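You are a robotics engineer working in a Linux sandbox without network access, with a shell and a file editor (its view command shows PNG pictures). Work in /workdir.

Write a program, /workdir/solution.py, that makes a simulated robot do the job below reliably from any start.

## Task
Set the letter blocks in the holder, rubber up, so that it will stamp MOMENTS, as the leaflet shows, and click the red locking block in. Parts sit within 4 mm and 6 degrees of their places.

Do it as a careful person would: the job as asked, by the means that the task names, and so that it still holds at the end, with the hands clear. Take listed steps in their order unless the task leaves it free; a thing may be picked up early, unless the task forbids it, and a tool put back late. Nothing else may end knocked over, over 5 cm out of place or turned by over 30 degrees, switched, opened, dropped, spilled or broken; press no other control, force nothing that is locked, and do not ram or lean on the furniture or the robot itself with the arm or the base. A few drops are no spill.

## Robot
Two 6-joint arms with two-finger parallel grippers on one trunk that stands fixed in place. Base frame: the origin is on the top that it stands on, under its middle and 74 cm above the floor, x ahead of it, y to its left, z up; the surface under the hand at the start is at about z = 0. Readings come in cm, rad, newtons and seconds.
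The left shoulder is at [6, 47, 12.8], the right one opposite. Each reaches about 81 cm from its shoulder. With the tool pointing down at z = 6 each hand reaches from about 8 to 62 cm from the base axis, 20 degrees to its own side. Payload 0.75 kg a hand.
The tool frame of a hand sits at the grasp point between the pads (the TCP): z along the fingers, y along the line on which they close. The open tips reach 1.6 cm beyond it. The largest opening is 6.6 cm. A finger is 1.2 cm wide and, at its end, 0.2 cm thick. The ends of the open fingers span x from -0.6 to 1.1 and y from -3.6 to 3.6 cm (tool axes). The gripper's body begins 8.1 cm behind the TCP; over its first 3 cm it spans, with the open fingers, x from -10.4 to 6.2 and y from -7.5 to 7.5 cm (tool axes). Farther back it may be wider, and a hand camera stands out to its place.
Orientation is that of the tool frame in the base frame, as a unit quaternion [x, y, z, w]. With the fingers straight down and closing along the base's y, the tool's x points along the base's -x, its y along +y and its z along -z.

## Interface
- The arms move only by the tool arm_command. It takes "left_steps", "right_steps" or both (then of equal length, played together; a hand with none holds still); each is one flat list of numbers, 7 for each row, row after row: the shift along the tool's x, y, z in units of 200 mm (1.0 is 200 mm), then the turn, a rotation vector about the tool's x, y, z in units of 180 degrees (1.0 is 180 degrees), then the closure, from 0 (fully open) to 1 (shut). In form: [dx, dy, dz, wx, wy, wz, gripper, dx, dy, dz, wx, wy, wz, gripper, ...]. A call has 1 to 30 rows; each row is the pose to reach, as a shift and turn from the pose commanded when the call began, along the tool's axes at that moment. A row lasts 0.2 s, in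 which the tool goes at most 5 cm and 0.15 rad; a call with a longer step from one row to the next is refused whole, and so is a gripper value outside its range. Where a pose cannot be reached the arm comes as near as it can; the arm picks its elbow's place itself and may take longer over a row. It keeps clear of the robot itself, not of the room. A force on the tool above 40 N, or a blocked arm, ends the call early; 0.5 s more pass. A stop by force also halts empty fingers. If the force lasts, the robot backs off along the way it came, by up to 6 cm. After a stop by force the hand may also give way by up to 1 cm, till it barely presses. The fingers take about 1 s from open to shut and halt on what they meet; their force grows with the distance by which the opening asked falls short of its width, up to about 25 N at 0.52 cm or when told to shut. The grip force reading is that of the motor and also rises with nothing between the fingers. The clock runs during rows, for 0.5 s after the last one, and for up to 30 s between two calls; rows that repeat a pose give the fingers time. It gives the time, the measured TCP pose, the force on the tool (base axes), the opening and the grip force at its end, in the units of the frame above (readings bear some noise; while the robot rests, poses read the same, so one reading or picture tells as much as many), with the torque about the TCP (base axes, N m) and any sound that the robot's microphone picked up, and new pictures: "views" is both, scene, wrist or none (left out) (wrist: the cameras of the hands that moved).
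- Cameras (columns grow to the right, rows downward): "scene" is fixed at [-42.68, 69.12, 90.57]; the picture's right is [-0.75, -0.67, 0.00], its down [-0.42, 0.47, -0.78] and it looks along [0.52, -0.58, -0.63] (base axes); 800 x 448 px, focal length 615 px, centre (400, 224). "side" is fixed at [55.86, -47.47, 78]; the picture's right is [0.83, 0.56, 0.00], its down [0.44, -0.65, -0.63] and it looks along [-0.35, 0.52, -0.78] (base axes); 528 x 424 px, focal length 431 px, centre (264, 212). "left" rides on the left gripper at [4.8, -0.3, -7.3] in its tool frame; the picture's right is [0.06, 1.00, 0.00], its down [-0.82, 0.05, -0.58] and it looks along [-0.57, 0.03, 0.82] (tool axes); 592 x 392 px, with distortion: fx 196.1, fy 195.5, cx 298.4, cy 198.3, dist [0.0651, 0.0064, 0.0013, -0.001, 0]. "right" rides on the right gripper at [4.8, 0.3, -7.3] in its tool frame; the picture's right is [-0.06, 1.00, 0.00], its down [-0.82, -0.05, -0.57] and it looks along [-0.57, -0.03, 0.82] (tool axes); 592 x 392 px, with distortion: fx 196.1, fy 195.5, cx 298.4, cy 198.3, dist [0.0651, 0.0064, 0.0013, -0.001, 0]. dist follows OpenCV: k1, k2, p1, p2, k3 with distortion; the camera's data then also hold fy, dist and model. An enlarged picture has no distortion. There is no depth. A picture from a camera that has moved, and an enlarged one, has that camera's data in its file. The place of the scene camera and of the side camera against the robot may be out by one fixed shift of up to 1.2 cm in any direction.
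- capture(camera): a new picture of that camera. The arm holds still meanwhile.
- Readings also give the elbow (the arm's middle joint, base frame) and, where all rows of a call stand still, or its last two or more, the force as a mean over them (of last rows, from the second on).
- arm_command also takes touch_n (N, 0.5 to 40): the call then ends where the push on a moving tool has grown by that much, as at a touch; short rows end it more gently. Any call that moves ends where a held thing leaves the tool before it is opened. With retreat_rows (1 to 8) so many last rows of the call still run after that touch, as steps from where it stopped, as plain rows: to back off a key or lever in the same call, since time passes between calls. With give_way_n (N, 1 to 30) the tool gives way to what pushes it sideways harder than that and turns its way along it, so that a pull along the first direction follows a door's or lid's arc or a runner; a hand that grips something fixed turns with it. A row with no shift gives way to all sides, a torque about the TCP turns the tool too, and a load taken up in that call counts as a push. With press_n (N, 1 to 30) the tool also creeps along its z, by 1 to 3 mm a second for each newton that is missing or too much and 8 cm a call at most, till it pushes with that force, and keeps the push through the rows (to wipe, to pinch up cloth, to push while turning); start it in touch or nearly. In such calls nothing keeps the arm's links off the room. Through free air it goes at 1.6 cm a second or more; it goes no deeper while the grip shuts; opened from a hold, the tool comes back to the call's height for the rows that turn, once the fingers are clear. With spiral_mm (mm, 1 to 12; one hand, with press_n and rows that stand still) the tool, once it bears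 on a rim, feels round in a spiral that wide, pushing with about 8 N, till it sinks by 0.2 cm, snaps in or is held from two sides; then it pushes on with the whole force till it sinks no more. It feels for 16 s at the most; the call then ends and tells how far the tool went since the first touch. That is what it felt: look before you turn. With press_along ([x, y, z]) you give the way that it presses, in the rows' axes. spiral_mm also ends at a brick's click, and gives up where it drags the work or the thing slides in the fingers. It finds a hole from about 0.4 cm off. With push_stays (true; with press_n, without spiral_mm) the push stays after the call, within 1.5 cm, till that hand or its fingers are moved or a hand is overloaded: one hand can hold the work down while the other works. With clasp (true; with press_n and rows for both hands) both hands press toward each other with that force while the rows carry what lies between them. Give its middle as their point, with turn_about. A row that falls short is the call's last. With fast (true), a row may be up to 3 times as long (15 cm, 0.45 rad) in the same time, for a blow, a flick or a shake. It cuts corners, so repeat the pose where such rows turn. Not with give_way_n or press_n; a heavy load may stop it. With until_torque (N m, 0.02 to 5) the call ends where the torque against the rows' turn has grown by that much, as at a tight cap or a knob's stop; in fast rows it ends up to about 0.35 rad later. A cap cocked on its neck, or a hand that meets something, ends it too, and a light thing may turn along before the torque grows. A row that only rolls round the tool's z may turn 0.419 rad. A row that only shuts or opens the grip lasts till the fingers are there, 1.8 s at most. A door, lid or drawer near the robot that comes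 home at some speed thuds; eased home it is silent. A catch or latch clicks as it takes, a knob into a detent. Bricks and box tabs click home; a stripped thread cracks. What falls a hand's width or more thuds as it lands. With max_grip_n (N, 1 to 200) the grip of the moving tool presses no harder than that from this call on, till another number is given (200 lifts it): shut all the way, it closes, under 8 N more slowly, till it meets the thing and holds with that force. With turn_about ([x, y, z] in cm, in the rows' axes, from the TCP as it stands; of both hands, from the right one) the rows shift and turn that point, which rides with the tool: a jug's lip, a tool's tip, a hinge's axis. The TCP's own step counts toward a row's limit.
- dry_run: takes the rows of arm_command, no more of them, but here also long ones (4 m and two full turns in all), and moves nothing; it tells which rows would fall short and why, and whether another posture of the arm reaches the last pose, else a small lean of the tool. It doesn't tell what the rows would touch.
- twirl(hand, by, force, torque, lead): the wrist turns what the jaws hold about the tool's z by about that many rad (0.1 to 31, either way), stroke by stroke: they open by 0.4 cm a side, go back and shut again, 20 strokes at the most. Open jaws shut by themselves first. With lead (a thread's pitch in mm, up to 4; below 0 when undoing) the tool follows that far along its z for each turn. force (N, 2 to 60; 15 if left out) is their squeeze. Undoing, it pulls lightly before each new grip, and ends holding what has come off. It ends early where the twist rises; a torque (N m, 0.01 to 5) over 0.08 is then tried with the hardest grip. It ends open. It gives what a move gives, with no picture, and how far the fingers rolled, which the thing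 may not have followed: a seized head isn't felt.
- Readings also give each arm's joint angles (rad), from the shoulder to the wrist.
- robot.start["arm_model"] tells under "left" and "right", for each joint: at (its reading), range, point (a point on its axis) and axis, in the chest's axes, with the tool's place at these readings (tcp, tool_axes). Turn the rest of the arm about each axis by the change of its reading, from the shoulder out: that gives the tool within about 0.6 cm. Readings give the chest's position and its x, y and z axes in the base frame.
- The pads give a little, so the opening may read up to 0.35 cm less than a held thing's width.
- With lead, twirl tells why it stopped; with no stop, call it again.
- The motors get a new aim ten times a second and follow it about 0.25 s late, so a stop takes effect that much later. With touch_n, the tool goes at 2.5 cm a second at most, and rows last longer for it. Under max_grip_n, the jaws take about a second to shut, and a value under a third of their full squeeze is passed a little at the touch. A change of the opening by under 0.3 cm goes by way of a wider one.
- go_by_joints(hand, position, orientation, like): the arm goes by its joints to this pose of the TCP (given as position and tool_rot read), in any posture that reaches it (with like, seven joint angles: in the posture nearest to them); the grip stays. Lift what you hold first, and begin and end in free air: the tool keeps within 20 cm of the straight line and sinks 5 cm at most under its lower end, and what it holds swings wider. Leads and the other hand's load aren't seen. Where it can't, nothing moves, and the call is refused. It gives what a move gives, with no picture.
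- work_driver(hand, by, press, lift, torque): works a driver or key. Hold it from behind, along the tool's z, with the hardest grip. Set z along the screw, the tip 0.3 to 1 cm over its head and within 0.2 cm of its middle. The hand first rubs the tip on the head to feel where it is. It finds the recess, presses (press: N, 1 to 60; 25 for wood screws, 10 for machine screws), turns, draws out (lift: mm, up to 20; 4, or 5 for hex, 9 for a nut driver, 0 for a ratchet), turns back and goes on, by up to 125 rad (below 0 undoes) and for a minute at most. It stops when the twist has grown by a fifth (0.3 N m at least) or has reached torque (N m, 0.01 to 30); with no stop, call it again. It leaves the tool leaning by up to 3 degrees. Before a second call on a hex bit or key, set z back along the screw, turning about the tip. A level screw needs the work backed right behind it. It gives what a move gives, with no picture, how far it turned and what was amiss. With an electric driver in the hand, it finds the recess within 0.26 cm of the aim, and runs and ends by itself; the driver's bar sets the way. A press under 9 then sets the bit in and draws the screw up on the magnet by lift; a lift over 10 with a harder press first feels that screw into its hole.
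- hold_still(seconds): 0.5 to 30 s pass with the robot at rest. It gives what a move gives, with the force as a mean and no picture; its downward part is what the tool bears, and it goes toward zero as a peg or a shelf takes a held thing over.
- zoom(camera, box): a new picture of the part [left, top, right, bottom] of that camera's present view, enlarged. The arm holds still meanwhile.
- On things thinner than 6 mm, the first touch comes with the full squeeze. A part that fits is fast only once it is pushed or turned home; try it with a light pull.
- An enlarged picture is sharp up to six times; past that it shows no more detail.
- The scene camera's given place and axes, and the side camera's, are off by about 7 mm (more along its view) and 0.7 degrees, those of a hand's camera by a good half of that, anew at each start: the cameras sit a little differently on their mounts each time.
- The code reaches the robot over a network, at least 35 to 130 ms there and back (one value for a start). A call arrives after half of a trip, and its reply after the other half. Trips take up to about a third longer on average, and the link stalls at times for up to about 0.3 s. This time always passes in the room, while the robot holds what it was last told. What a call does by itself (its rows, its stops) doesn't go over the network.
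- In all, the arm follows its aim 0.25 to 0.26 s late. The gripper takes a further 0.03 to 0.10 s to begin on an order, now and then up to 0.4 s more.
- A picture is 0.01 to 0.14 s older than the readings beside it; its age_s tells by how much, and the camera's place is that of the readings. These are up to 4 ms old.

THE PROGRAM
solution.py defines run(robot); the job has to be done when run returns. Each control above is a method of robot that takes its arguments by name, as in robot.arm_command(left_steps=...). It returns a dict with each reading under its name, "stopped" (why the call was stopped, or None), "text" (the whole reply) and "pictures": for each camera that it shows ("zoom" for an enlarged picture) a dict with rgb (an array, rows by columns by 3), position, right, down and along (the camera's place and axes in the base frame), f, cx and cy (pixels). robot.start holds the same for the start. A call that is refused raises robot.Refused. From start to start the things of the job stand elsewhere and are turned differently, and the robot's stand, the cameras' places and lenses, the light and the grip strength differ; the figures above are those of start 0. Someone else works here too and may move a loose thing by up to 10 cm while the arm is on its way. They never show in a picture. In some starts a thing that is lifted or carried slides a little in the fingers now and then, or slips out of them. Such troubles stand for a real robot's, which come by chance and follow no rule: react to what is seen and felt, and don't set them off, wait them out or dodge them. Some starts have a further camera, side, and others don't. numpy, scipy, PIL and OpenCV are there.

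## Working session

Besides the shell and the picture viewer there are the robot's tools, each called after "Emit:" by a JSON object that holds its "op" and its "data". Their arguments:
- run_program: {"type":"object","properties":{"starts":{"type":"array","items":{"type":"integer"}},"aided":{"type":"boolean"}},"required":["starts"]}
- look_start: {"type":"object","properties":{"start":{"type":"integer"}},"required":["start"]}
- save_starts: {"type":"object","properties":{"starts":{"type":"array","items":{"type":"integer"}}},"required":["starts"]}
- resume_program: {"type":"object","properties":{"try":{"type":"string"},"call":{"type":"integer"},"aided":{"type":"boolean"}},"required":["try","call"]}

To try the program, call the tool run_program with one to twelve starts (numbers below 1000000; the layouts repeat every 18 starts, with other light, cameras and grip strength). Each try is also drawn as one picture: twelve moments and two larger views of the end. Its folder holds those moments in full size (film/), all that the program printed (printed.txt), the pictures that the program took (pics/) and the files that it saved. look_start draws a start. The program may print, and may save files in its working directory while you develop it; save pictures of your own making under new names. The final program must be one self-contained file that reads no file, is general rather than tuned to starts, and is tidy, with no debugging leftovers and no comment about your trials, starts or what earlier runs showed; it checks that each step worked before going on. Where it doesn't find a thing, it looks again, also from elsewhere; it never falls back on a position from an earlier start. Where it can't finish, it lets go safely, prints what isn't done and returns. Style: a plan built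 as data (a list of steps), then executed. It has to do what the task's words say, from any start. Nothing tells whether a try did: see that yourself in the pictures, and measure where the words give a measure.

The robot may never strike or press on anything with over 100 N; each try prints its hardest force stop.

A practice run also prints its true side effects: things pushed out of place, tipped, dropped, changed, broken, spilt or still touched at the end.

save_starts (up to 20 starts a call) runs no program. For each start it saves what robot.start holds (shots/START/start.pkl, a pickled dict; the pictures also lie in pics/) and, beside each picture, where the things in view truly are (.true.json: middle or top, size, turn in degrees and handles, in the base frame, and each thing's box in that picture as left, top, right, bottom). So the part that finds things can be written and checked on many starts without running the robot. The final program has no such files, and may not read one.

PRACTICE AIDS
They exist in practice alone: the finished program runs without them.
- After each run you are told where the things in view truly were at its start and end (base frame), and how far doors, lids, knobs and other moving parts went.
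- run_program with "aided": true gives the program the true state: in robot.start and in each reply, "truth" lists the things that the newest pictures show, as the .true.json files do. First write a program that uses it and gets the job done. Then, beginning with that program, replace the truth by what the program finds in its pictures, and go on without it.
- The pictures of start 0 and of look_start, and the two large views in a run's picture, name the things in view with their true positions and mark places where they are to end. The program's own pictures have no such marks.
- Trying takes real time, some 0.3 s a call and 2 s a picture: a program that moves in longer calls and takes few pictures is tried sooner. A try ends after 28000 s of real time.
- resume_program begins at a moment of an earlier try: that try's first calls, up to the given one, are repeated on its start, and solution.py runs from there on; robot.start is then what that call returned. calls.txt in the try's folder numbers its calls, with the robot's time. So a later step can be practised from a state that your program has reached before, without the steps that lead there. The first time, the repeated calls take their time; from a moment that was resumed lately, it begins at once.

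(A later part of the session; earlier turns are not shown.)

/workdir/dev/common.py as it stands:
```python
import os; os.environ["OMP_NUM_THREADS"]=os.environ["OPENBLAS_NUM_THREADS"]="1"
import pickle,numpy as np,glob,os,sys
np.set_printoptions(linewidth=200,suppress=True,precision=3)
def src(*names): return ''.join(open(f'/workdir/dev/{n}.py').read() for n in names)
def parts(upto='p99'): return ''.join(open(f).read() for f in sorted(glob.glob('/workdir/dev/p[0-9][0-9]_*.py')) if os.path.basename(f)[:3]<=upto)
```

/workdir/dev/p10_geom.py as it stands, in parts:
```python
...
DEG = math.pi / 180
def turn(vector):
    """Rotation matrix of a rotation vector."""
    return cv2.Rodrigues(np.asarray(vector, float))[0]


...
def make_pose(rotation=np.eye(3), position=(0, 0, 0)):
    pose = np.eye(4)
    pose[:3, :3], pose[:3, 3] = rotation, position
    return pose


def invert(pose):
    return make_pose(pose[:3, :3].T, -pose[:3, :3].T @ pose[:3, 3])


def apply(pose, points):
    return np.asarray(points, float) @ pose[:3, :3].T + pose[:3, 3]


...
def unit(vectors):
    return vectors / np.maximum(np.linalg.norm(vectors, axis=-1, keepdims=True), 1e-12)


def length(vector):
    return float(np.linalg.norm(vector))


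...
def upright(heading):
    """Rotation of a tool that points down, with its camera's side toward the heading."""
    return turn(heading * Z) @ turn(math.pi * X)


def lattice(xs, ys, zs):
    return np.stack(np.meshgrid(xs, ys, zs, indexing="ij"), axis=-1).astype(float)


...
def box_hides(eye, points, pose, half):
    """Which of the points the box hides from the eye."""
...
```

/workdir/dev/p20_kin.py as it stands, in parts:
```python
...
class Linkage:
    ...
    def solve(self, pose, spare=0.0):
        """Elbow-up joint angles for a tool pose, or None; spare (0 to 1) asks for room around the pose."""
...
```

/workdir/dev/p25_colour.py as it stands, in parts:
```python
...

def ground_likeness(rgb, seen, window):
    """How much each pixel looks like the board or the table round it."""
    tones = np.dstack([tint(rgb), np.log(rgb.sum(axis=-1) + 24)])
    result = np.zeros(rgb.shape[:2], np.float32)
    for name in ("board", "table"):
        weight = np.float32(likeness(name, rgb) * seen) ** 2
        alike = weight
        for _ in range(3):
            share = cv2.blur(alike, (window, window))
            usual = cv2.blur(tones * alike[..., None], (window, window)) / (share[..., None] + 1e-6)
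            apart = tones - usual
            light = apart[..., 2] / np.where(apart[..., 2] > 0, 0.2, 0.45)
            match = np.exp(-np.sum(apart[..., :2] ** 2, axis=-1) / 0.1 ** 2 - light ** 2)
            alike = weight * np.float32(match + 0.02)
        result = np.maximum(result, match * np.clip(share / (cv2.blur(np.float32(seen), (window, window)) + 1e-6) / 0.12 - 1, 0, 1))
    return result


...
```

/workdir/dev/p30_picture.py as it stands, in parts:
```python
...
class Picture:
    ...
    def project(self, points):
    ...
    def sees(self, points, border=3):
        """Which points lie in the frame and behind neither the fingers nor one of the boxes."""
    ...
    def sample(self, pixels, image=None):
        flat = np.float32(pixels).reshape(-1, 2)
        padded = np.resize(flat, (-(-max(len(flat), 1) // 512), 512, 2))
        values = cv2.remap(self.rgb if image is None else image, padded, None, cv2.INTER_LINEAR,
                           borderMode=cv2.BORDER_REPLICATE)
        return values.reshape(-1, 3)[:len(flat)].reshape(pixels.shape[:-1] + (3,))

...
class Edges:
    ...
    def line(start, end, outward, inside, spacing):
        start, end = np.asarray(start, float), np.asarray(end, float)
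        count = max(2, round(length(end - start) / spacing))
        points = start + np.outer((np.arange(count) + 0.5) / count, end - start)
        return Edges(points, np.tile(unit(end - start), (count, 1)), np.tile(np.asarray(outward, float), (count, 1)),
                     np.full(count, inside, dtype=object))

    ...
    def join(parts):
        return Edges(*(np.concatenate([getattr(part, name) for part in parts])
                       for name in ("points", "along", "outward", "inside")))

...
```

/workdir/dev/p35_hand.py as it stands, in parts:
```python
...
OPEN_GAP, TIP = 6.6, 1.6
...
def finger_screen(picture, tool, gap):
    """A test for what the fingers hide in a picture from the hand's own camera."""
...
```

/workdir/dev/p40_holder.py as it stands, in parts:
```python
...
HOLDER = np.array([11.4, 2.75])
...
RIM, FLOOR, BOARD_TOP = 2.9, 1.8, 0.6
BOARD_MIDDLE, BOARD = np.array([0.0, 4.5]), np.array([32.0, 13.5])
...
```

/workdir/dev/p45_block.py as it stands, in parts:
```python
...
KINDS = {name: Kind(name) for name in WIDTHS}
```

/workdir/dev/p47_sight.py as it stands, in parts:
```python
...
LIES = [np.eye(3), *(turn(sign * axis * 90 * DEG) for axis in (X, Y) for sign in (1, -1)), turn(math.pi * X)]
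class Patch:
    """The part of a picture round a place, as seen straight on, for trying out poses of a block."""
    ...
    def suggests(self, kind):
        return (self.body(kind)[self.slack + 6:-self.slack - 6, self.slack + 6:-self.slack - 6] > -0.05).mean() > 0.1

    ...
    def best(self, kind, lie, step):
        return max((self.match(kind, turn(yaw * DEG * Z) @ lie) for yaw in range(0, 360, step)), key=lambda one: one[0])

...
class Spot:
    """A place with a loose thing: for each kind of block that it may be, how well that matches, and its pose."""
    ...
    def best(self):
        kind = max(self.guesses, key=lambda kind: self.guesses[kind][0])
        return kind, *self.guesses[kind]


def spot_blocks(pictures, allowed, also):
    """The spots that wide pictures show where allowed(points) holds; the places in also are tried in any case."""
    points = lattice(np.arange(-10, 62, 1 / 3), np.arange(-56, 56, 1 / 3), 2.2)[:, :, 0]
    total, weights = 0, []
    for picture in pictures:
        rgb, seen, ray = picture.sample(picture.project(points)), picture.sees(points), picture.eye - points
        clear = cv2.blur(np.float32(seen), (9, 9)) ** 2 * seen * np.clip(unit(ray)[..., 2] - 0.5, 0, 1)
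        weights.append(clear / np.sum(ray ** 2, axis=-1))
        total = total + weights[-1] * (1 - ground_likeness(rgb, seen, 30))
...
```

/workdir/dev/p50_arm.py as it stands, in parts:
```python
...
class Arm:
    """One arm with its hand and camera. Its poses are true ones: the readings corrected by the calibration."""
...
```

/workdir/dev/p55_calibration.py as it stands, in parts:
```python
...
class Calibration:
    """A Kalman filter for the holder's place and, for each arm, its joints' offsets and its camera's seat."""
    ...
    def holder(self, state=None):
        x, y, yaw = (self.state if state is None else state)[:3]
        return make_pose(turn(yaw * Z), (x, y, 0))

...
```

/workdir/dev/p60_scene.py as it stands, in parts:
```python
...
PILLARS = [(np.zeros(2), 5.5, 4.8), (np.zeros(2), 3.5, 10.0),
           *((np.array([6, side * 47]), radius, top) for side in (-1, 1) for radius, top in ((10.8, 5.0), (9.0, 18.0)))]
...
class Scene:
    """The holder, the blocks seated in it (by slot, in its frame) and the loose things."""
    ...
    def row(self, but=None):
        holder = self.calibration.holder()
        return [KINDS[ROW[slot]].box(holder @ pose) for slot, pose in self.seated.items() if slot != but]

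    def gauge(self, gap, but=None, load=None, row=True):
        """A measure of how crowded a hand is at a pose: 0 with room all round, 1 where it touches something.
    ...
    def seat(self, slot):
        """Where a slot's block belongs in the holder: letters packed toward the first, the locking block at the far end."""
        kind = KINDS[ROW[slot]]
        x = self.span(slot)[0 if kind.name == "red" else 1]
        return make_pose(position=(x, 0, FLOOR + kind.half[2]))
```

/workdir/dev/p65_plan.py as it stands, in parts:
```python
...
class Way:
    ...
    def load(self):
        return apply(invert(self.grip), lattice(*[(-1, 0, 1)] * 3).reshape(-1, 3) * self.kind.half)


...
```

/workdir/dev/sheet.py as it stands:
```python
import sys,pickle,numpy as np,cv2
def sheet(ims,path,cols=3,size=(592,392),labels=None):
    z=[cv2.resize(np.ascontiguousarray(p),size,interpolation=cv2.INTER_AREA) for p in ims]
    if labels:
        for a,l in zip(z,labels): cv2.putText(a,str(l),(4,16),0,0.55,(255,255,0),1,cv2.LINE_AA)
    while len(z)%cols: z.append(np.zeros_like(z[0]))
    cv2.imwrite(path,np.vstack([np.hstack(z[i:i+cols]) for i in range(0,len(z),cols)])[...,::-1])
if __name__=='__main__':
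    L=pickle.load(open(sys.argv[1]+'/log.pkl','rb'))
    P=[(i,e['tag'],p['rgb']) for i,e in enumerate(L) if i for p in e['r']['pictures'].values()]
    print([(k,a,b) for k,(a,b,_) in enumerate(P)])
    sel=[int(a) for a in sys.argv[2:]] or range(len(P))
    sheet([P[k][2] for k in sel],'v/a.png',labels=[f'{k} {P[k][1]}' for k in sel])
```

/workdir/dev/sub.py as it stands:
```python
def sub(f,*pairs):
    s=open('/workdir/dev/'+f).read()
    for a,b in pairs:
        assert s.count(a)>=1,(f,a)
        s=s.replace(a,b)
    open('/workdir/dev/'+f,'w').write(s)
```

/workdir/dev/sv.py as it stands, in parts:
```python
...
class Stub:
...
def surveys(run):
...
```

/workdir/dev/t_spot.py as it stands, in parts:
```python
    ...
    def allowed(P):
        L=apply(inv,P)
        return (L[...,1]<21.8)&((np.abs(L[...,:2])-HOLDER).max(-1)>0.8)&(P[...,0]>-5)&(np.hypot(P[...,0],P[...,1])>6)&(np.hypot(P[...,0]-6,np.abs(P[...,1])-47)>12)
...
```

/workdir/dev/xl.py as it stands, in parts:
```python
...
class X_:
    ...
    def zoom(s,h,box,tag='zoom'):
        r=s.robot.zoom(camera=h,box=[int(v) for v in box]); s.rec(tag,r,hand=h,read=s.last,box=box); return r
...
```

View /workdir/v/a.png

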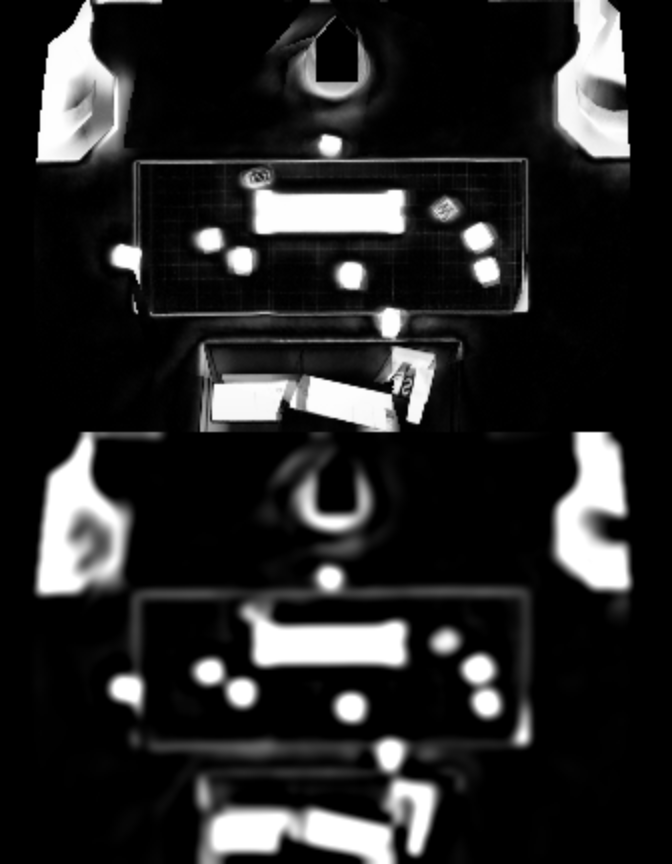

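```bash
cd /workdir/dev; python - <<'EOF'
from sub import sub
sub('p25_colour.py',
('''def ground_likeness(rgb, seen, window):
    """How much each pixel looks like the board or the table round it."""''',
'''def ground_likeness(rgb, seen, window, names=("board", "table")):
    """How much each pixel looks like the named grounds round it."""'''),
('for name in ("board", "table"):\n        weight','for name in names:\n        weight'))
s=open('p47_sight.py').read()
a=s.index('def spot_blocks')
s=s[:a]+'''def novelty(picture, points, holder):
    """For level points: how unlike the ground behind them they look in a picture, and how far to trust that."""
    rgb, seen, ray = picture.sample(picture.project(points)), picture.sees(points), points - picture.eye
    behind = points + ray * ((BOARD_TOP - points[..., 2]) / ray[..., 2])[..., None]
    off_board = (np.abs(apply(invert(holder), behind)[..., :2] - BOARD_MIDDLE) - BOARD).max(axis=-1)
    known = np.maximum(ground_likeness(rgb, seen, 30, ["board"]) * (off_board < 1),
                       ground_likeness(rgb, seen, 30, ["table"]) * (off_board > -1))
    known[box_hides(picture.eye, behind, holder @ make_pose(position=RIM / 2 * Z), np.r_[HOLDER + 0.3, RIM / 2])] = 1
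    clear = cv2.blur(np.float32(seen), (9, 9)) ** 2 * seen * np.clip(-unit(ray)[..., 2] - 0.5, 0, 1)
    return 1 - known, clear / np.sum(ray ** 2, axis=-1)


def spot_blocks(pictures, holder, allowed):
    """The spots that wide pictures show where allowed(points) holds, and on the holder."""
    points = lattice(np.arange(-10, 62, 1 / 3), np.arange(-56, 56, 1 / 3), 2.2)[:, :, 0]
    novel, weights = map(np.array, zip(*(novelty(picture, points, holder) for picture in pictures)))
    novel = np.float32(np.sum(novel * weights, axis=0) / (weights.sum(axis=0) + 1e-6))
    strength = (cv2.GaussianBlur(novel, (0, 0), 2.4) - cv2.GaussianBlur(novel, (0, 0), 7.5) / 2) * allowed(points)
    peaks = (strength >= cv2.dilate(strength, np.ones((9, 9)))) & (strength > 0.12)
    cells = []
    for cell in sorted(zip(*np.nonzero(peaks | (strength > 0.3))), key=lambda cell: -strength[cell]):
        if all(math.dist(cell, other) > 7 for other in cells):
            cells.append(cell)
    for place in apply(holder, lattice(np.arange(-10, 10.1, 2.5), 0, 2.2).reshape(-1, 3)):
        cells.append(np.unravel_index(np.linalg.norm(points - place, axis=-1).argmin(), strength.shape))
    spots = []
    for cell in cells:
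        views = weights[:, cell[0], cell[1]].copy()
        views[np.argsort(-views)[2:]] = 0
        patches = {Patch(picture, points[cell], 1.5): view / views.sum() for picture, view in zip(pictures, views) if view}
        guesses = {}
        for kind in KINDS.values():
            if any(patch.suggests(kind) for patch in patches):
                matches = [(share, *patch.best(kind, LIES[0], 18)) for patch, share in patches.items()]
                guesses[kind] = sum(share * merit for share, merit, _ in matches), max(matches, key=lambda one: one[:2])[2]
        if guesses:
            spots.append(Spot(guesses))
    kept = []
    for spot in sorted(spots, key=lambda spot: -spot.best[1]):
        if all(length((spot.best[2] - other.best[2])[:2, 3]) > 1.8 for other in kept):
            kept.append(spot)
    return kept
'''
open('p47_sight.py','w').write(s)
EOF
cat > t_sv.py <<'EOF'
from sv import *
import time
NAMES={'pink':'M','yellow':'O','green':'E','blue':'N','orange':'T','white':'S','purple':'A','grey':'R','red':'red'}
for run in sys.argv[1:]:
  for g,P,cal,T in surveys(run):
    scene=Scene(cal); scene.surveyed=True
    H=cal.holder()
    hold=[t for t in T if 'stamp holder' in t['name']]
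    off=H[:2,3]-np.array(hold[0]['centre'][:2]) if hold else np.zeros(2)
    B=[(NAMES[t['name'].split()[0]],np.array(t['centre'])+np.r_[off,0],t) for t in T if 'block' in t['name']]
    inrow=[b for b in B if b[1][2]>2.9]
    for slot in range(len(inrow)): scene.seated[slot]=scene.seat(slot)
    for p in P: p.boxes=scene.row()+[(make_pose(position=(0, 0, 4)), np.array([3.5, 3.5, 6]))]
    t0=time.time(); spots=spot_blocks(P,H,scene.allows); dt=time.time()-t0
    out=[];used=set()
    for n,c,t in B:
        if c[2]>2.9: continue
        near=[s for s in spots if length(s.best[2][:2,3]-c[:2])<2.0]; used|=set(map(id,near))
        if not near: out.append(f'**{n}:MISS');continue
        s=near[0]; m=s.guesses.get(KINDS[n],(0,))[0]
        if s.best[0].name!=n or m<0.6: out.append(f"{n}:{m:.2f}"+(f"<{s.best[0].name}{s.best[1]:.2f}" if s.best[0].name!=n else ''))
    def onh(s): return (np.abs(apply(invert(H),s.best[2][:3,3])[:2])-HOLDER).max()<0
    print(run,g[0],f'{dt:.1f}s',len(spots),' '.join(out),'| false:',' '.join(f"{s.best[0].name}{s.best[1]:.2f}{s.best[2][:2,3].round().astype(int).tolist()}" for s in spots if id(s) not in used and s.best[1]>0.33 and not onh(s)),'| holder max',max([round(s.best[1],2) for s in spots if onh(s)],default=0),flush=True)
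EOF
(timeout 500 python t_sv.py 016_start11 017_start0 017_start2 017_start3 017_start8 > /tmp/a.txt &  timeout 500 python t_sv.py 017_start10 017_start14 > /tmp/b.txt; wait); cat /tmp/a.txt /tmp/b.txt
```

```text
016_start11 6 18.7s 45 red:0.58 | false:  | holder max 0.57
017_start0 6 18.1s 41  | false:  | holder max 0.53
017_start2 6 22.1s 41 red:0.56 | false:  | holder max 0.5
017_start2 258 11.9s 33 red:0.59 R:-0.09<S-0.07 | false:  | holder max 0.5
017_start2 292 9.7s 26 red:0.53 | false:  | holder max 0.52
017_start2 310 12.7s 31 red:0.56 | false:  | holder max 0.5
017_start3 6 16.4s 45  | false:  | holder max 0.55
017_start3 68 10.7s 40 S:0.17 R:0.46 | false:  | holder max 0.42
017_start8 6 16.6s 51 red:0.56 | false:  | holder max 0.53
017_start10 6 21.2s 53  | false: R0.47[-5, -7] R0.33[-5, -5] | holder max 0.62
017_start10 60 19.3s 50 **E:MISS red:0.58 | false:  | holder max 0.68
017_start10 132 13.4s 37  | false: R0.37[0, -5] | holder max 0.67
017_start10 153 24.3s 53  | false: S0.40[-5, -6] | holder max 0.68
017_start10 174 16.3s 48 **E:MISS red:0.57 R:0.60 | false: R0.36[16, 43] | holder max 0.67
017_start14 6 21.2s 57 red:0.59 | false:  | holder max 0.76
017_start14 26 16.7s 61 **O:MISS red:0.10 | false:  | holder max 0.73
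017_start14 70 14.5s 37  | false:  | holder max 0.69
017_start14 125 19.4s 57 red:0.58 | false:  | holder max 0.69
017_start14 147 25.9s 53 **red:MISS R:0.58 | false:  | holder max 0.72
017_start14 168 17.0s 33  | false:  | holder max 0.73
```

```bash
cd /workdir/dev; cat > t_a.py <<'EOF'
from sv import *
points = lattice(np.arange(-10, 62, 1 / 3), np.arange(-56, 56, 1 / 3), 2.2)[:, :, 0]
ims=[]
for k,(g,pictures,cal,T) in enumerate(surveys('017_start14')):
    if k>2: break
    for p in pictures: p.boxes=[(make_pose(position=(0, 0, 4)), np.array([3.5, 3.5, 6]))]
    W=np.array([novelty(p,points,cal.holder())[1] for p in pictures])
    w=W.max(axis=0)
    im=cv2.applyColorMap(np.clip(w/0.0008*255,0,255).astype(np.uint8),cv2.COLORMAP_JET)
    for x in range(-10,62,10): cv2.line(im,(0,(x+10)*3),(400,(x+10)*3),(255,255,255),1)
    for y in range(-50,56,10): cv2.line(im,((y+56)*3,0),((y+56)*3,400),(255,255,255),1)
    ims.append(im)
cv2.imwrite('../v/a.png',cv2.resize(np.hstack(ims),None,fx=1.5,fy=1.5))
EOF
timeout 200 python t_a.py
```

```text
(no output)
```

View /workdir/v/a.png

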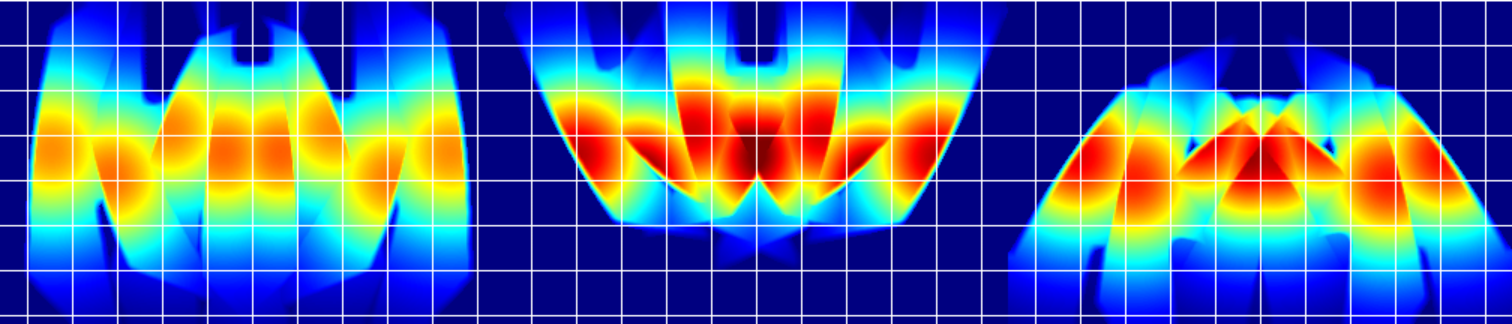

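```bash
cd /workdir/dev; cat > t_cov.py <<'EOF'
from sv import *
start=pickle.load(open('/workdir/shots/0/start.pkl','rb'))
arms=[Arm(Stub(start),n) for n in('left','right')]
cal=Calibration(arms); cal.state[:3]=(15,-1,-math.pi/2); scene=Scene(cal); scene.surveyed=True
crowd=scene.gauge(OPEN_GAP)
points = lattice(np.arange(-4, 53, 1.), np.arange(-48, 48.1, 1.), 2.2)[:, :, 0]
ok=np.ones(points.shape[:2],bool)
for m,r,_ in PILLARS: ok&=np.linalg.norm(points[...,:2]-m,axis=-1)>r+1.5
ok&=~((points[...,0]<0)&(abs(points[...,1])<9))
def weight(v):
    x,y,z,h,l=v
    for arm in arms[::-1]:
        tool=make_pose(turn(l*DEG*Y)@upright(arm.side*h*DEG),(x,arm.side*y,z))
        if arm.linkage.solve(tool,1) is None or crowd(tool)>0: return None
    p=arm.lens; p.pose=tool@arm.mount; p.fingers=finger_screen(p,tool,OPEN_GAP); p.boxes=[(make_pose(position=(0, 0, 4)), np.array([3.5, 3.5, 6]))]
    seen=p.sees(points); ray=points-p.eye
    w=cv2.blur(np.float32(seen),(3,3))**2*seen*np.clip(-unit(ray)[...,2]-0.5,0,1)/np.sum(ray**2,axis=-1)
    return np.maximum(w,w[:,::-1])
rng=np.random.default_rng(int(sys.argv[1]))
C=[];W=[]
for _ in range(2500):
    v=(rng.integers(12,36),rng.integers(-2,46),rng.integers(20,26),rng.integers(6,31)*5,rng.integers(-4,5)*5)
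    w=weight(v)
    if w is not None: C.append(tuple(map(int,v)));W.append(w[ok])
W=np.array(W)*1e4
def score(m): return np.mean(1/(m+0.3)**2,axis=-1)
old=[weight(v) for v in [(24, 40, 24, 90, 0), (27, 27, 24, 70, 8), (21, 14, 24, 105, -6), (24, 2, 23, 90, 0)]]
print([o is None for o in old]); m=np.max([o[ok]*1e4 for o in old if o is not None],axis=0); print('old',score(m),np.percentile(m,[0,1,5,25,50]))
for n in (4,5):
    best=None
    for rep in range(6):
        S=list(rng.integers(len(C),size=n))
        for it in range(5):
            for k in range(n):
                rest=W[[s for j,s in enumerate(S) if j!=k]].max(axis=0)
                S[k]=int(np.argmin(score(np.maximum(W,rest))))
        m=W[S].max(axis=0)
        if best is None or score(m)<best[0]: best=(score(m),np.percentile(m,[0,1,5,25,50]),sorted([C[s] for s in S],key=lambda v:-v[1]))
    print(n,*best)
EOF
timeout 300 python t_cov.py 0 & timeout 300 python t_cov.py 1; wait
```

```text
[False, False, False, False]
old 0.5331823629602217 [0.    0.    0.836 2.115 3.687]
4 0.06897980013827049 [0.428 1.393 2.012 3.292 4.383] [(34, 40, 20, 90, 5), (16, 29, 23, 150, 15), (14, 13, 23, 30, 5), (35, 13, 24, 140, -5)]
5 0.046329345067555344 [1.012 2.075 2.587 3.978 5.212] [(31, 41, 23, 90, 0), (34, 27, 20, 80, 10), (13, 27, 20, 70, 15), (35, 10, 22, 75, -20), (13, 9, 20, 65, -10)]
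[False, False, False, False]
old 0.5331823629602217 [0.    0.    0.836 2.115 3.687]
4 0.07401120862256687 [0.447 1.381 1.936 3.124 4.29 ] [(26, 37, 23, 105, 0), (34, 28, 25, 40, -20), (13, 17, 23, 40, 5), (32, 10, 22, 35, -20)]
5 0.04927904925114383 [0.906 2.139 2.701 3.809 4.77 ] [(34, 43, 24, 85, 15), (15, 31, 23, 90, 20), (34, 27, 24, 30, -20), (12, 15, 22, 115, 20), (34, 7, 20, 80, 5)]
```

```bash
cd /workdir/dev; sed -i 's/rng.integers(12,36),rng.integers(-2,46),rng.integers(20,26),rng.integers(6,31)\*5,rng.integers(-4,5)\*5/rng.integers(16,32),rng.integers(0,44),rng.integers(21,26),rng.integers(10,27)*5,rng.integers(-3,4)*5/; s/for n in (4,5)/for n in (5,)/; s/range(2500)/range(4000)/' t_cov.py; timeout 300 python t_cov.py 0 & timeout 300 python t_cov.py 1; wait
```

```text
[False, False, False, False]
old 0.5331823629602217 [0.    0.    0.836 2.115 3.687]
5 0.05928174177549733 [0.606 1.687 2.193 3.52  4.815] [(30, 43, 24, 80, 0), (31, 28, 22, 70, -10), (16, 26, 21, 75, 10), (31, 10, 21, 80, 5), (16, 5, 21, 60, 0)]
[False, False, False, False]
old 0.5331823629602217 [0.    0.    0.836 2.115 3.687]
5 0.056628500481645264 [0.952 1.862 2.265 3.479 4.808] [(31, 41, 22, 85, -5), (16, 29, 25, 80, 10), (31, 25, 22, 85, 5), (31, 13, 21, 70, 5), (16, 7, 21, 65, 0)]
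```

```bash
cd /workdir; ls v | head -30; for r in runs/00[2-5]_start0; do echo $r; grep -c . $r/calls.txt; ls $r/pics | grep zoom | grep png | tr '\n' ' '; echo; done; cat start0/pics/000_scene.json | head -c 600; ls start0 start0/pics
```

```text
a.png
b.png
scenes0.png
scenes1.png
scenes2.png
runs/002_start0
12
003_zoom.png 004_zoom.png 006_zoom.png 009_zoom.png 011_zoom.png 013_zoom.png 
runs/003_start0
31
007_zoom.png 010_zoom.png 014_zoom.png 017_zoom.png 021_zoom.png 024_zoom.png 028_zoom.png 033_zoom.png 036_zoom.png 
runs/004_start0
43
008_zoom.png 012_zoom.png 017_zoom.png 021_zoom.png 022_zoom.png 045_zoom.png 046_zoom.png 050_zoom.png 051_zoom.png 
runs/005_start0
93

{"position": [-42.68, 69.12, 90.57], "right": [-0.7453, -0.6668, 0.0], "down": [-0.4175, 0.4667, -0.7796], "along": [0.5198, -0.581, -0.6262], "f": 615.4, "cx": 400.0, "cy": 224.0, "age_s": 0.078}start0:
pics

start0/pics:
000_left.json
000_left.png
000_right.json
000_right.png
000_scene.json
000_scene.png
000_side.json
000_side.png
```

```bash
cd /workdir/dev; python - <<'EOF'
import glob,cv2
from sheet import sheet
F=sorted(glob.glob('../runs/002_start0/pics/*zoom.png')+glob.glob('../runs/003_start0/pics/*zoom.png'))
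sheet([cv2.imread(f)[...,::-1] for f in F],'../v/a.png',cols=5,size=(280,186),labels=[f[8:11]+'/'+f[-12:-9] for f in F])
EOF
```

```text
(no output)
```

View /workdir/v/a.png

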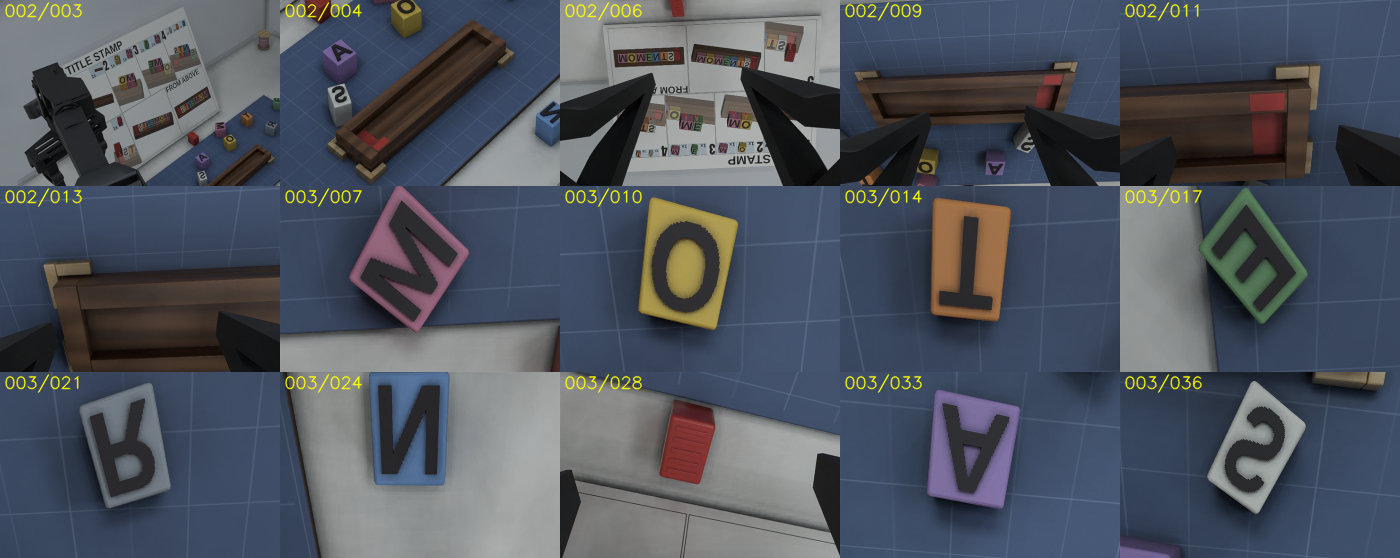

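```bash
cd /workdir; cut -c1-200 runs/002_start0/calls.txt; cat runs/002_start0/pics/006_zoom.json
```

```text
1 2.4 s arm_command
2 5.1 s arm_command
3 5.3 s zoom
4 5.5 s zoom
5 9.0 s arm_command
6 9.2 s zoom
7 11.1 s arm_command
8 11.2 s zoom
9 12.5 s arm_command
10 12.7 s zoom
11 14.6 s arm_command
12 14.7 s zoom
{"position": [32.14, 0.28, 24.2], "right": [0.0558, 0.9979, 0.0318], "down": [0.4232, -0.0525, 0.9045], "along": [0.9043, -0.0369, -0.4253], "f": 283.0, "cx": 293.4, "cy": 207.6, "age_s": 0.045}
```

```bash
cd /workdir; cat > solution.py <<'EOF'
def run(robot):
    for cam in ("left", "right"):
        r = robot.capture(camera=cam)
        print(cam, r["pictures"][cam]["position"])
        if abs(r["pictures"][cam]["position"][1] - 0.28) < 1:
            robot.zoom(camera=cam, box=[100, 70, 230, 156])
            robot.zoom(camera=cam, box=[108, 84, 178, 130])
            robot.zoom(camera=cam, box=[158, 84, 228, 130])
EOF
```

```text
(no output)
```

Emit:
{"op": "resume_program", "data": {"try": "002_start0", "call": 5}}

```text
start 0: the program ran to its end; ended at 10 s after 5 calls; force stops 0; side effects: none; picture: runs/018_start0/film.png
truly, at the start (base frame, cm): pink letter block middle [41.2, -10.0, 2.0], turned 141.0 degrees; yellow letter block middle [35.2, -8.0, 2.0], turned 76.0 degrees; pink letter block middle [23.0, 25.3, 2.0], turned -119.0 degrees; green letter block middle [35.7, -31.1, 2.0], turned 131.0 degrees; blue letter block middle [12.1, -8.0, 1.4], turned -3.0 degrees; orange letter block middle [38.2, -18.8, 2.0], turned -98.0 degrees; white letter block middle [31.3, 6.9, 2.0], turned 62.0 degrees; red locking block middle [45.3, -2.4, 1.3], turned 89.0 degrees; grey letter block middle [30.0,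 -21.0, 2.0], turned -78.0 degrees; letter stamp holder middle [25.5, -1.0, 1.8], turned -90.0 degrees; blue project board middle [30.0, -1.0, 0.7], turned -90.0 degrees; purple letter block middle [36.0, 2.5, 2.0], turned -95.0 degrees; title stamp leaflet middle [58.6, 3.5, 13.3], turned -91.0 degrees
truly, at the end (base frame, cm): pink letter block middle [41.2, -10.0, 2.0], turned 141.0 degrees; yellow letter block middle [35.2, -8.0, 2.0], turned 76.0 degrees; pink letter block middle [23.0, 25.3, 2.0], turned -119.0 degrees; green letter block middle [35.7, -31.1, 2.0], turned 131.0 degrees; blue letter block middle [12.1, -8.0, 1.4], turned -3.0 degrees; orange letter block middle [38.2, -18.8, 2.0], turned -98.0 degrees; white letter block middle [31.3, 6.9, 2.0], turned 62.0 degrees; red locking block middle [45.3, -2.4, 1.3], turned 89.0 degrees; purple letter block middle [36.0, 2.5, 2.0], turned -95.0 degrees; title stamp leaflet middle [58.6, 3.5, 13.3], turned -91.0 degrees; blue project board middle [30.0, -1.0, 0.7], turned -90.0 degrees; letter stamp holder middle [25.5, -1.0, 1.8], turned -90.0 degrees; grey letter block middle [30.0, -21.0, 2.0], turned -78.0 degrees; green twine spool middle [61.5, 54.0, 2.5], turned 90.0 degrees; folded cream baby top middle [40.2, 73.6, 3.4], turned -89.0 degrees; folded blue baby top middle [40.4, 73.8, 1.4], turned -91.0 degrees
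left [25.27 39.7  32.36]
right [32.14  0.29 24.21]
```

```bash
cd /workdir/dev; python - <<'EOF'
import glob,cv2
from sheet import sheet
F=sorted(glob.glob('../runs/018_start0/pics/*zoom.png')); print(F)
sheet([cv2.imread(f)[...,::-1] for f in F],'../v/a.png',cols=2,size=(700,464))
EOF
```

```text
['../runs/018_start0/pics/009_zoom.png', '../runs/018_start0/pics/010_zoom.png', '../runs/018_start0/pics/011_zoom.png']
```

View /workdir/v/a.png

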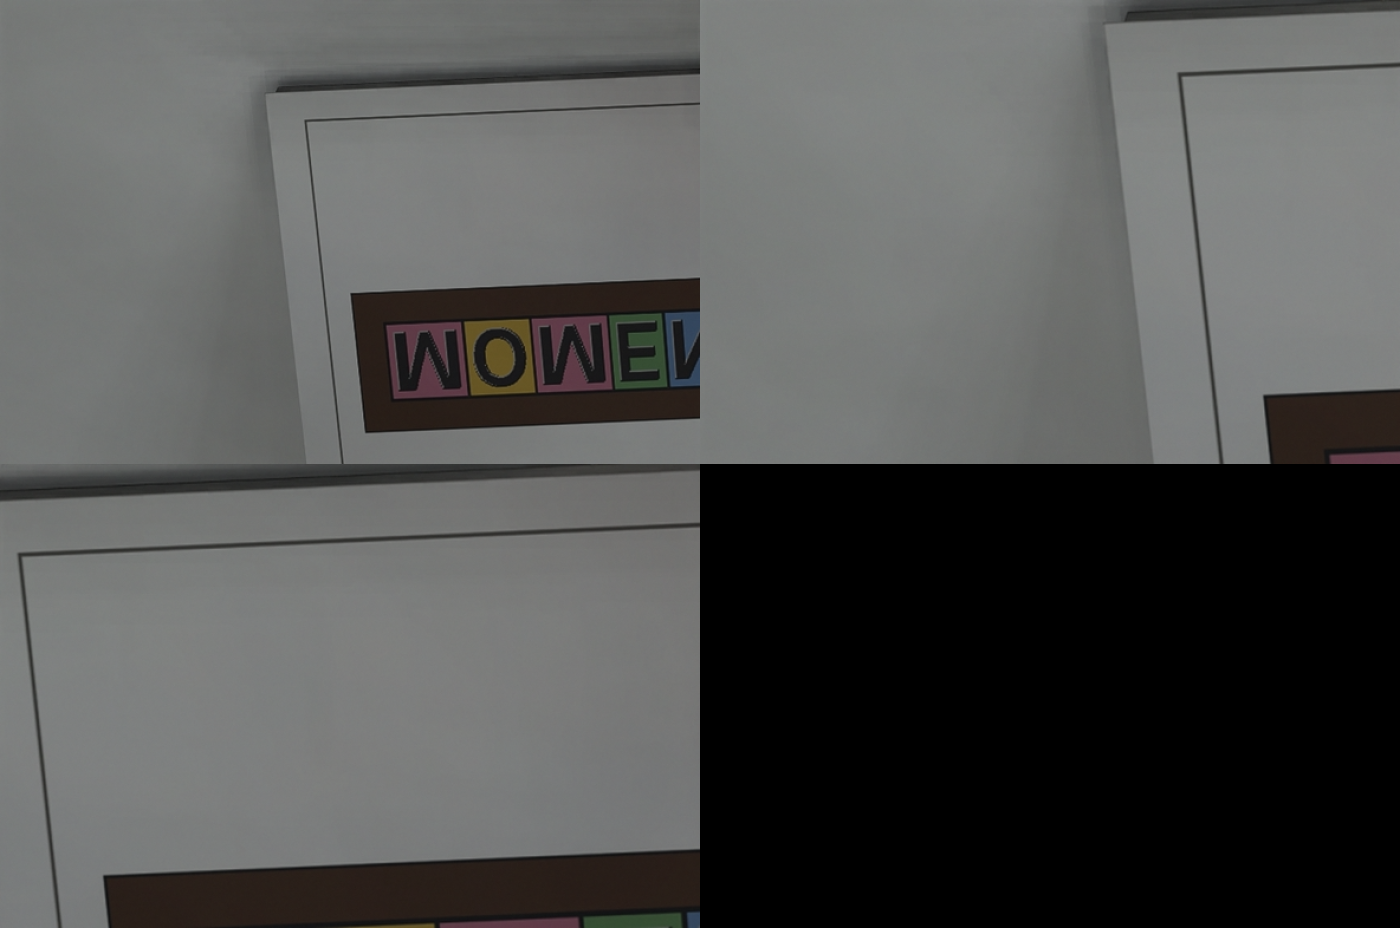

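```bash
cd /workdir; cat > solution.py <<'EOF'
def run(robot):
    robot.zoom(camera="right", box=[160, 100, 266, 170])
    robot.zoom(camera="right", box=[160, 112, 220, 152])
    robot.zoom(camera="right", box=[206, 112, 266, 152])
EOF
```

```text
(no output)
```

Emit:
{"op": "resume_program", "data": {"try": "002_start0", "call": 5}}

```text
start 0: the program ran to its end; ended at 10 s after 3 calls; force stops 0; side effects: none; picture: runs/019_start0/film.png
truly, at the start (base frame, cm): pink letter block middle [41.2, -10.0, 2.0], turned 141.0 degrees; yellow letter block middle [35.2, -8.0, 2.0], turned 76.0 degrees; pink letter block middle [23.0, 25.3, 2.0], turned -119.0 degrees; green letter block middle [35.7, -31.1, 2.0], turned 131.0 degrees; blue letter block middle [12.1, -8.0, 1.4], turned -3.0 degrees; orange letter block middle [38.2, -18.8, 2.0], turned -98.0 degrees; white letter block middle [31.3, 6.9, 2.0], turned 62.0 degrees; red locking block middle [45.3, -2.4, 1.3], turned 89.0 degrees; grey letter block middle [30.0, -21.0, 2.0], turned -78.0 degrees; letter stamp holder middle [25.5, -1.0, 1.8], turned -90.0 degrees; blue project board middle [30.0, -1.0, 0.7], turned -90.0 degrees; purple letter block middle [36.0, 2.5, 2.0], turned -95.0 degrees; title stamp leaflet middle [58.6, 3.5, 13.3], turned -91.0 degrees
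truly, at the end (base frame, cm): pink letter block middle [41.2, -10.0, 2.0], turned 141.0 degrees; yellow letter block middle [35.2, -8.0, 2.0], turned 76.0 degrees; pink letter block middle [23.0, 25.3, 2.0], turned -119.0 degrees; green letter block middle [35.7, -31.1, 2.0], turned 131.0 degrees; blue letter block middle [12.1, -8.0, 1.4], turned -3.0 degrees; orange letter block middle [38.2, -18.8, 2.0], turned -98.0 degrees; white letter block middle [31.3, 6.9, 2.0], turned 62.0 degrees; red locking block middle [45.3, -2.4, 1.3], turned 89.0 degrees; purple letter block middle [36.0, 2.5, 2.0], turned -95.0 degrees; title stamp leaflet middle [58.6, 3.5, 13.3], turned -91.0 degrees; blue project board middle [30.0, -1.0, 0.7], turned -90.0 degrees; letter stamp holder middle [25.5, -1.0, 1.8], turned -90.0 degrees; grey letter block middle [30.0, -21.0, 2.0], turned -78.0 degrees; green twine spool middle [61.5, 54.0, 2.5], turned 90.0 degrees; folded cream baby top middle [40.2, 73.6, 3.4], turned -89.0 degrees; folded blue baby top middle [40.4, 73.8, 1.4], turned -91.0 degrees
```

```bash
cd /workdir/dev; python - <<'EOF'
import glob,cv2,json,numpy as np
F=sorted(glob.glob('../runs/019_start0/pics/*zoom.png')); print(F)
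im=cv2.imread(F[0]); 
cv2.imwrite('../v/a.png',np.clip(cv2.resize(im[90:300],None,fx=2.5,fy=2.5,interpolation=cv2.INTER_CUBIC)*1.7,0,255).astype(np.uint8))
EOF
```

```text
['../runs/019_start0/pics/007_zoom.png', '../runs/019_start0/pics/008_zoom.png', '../runs/019_start0/pics/009_zoom.png']
```

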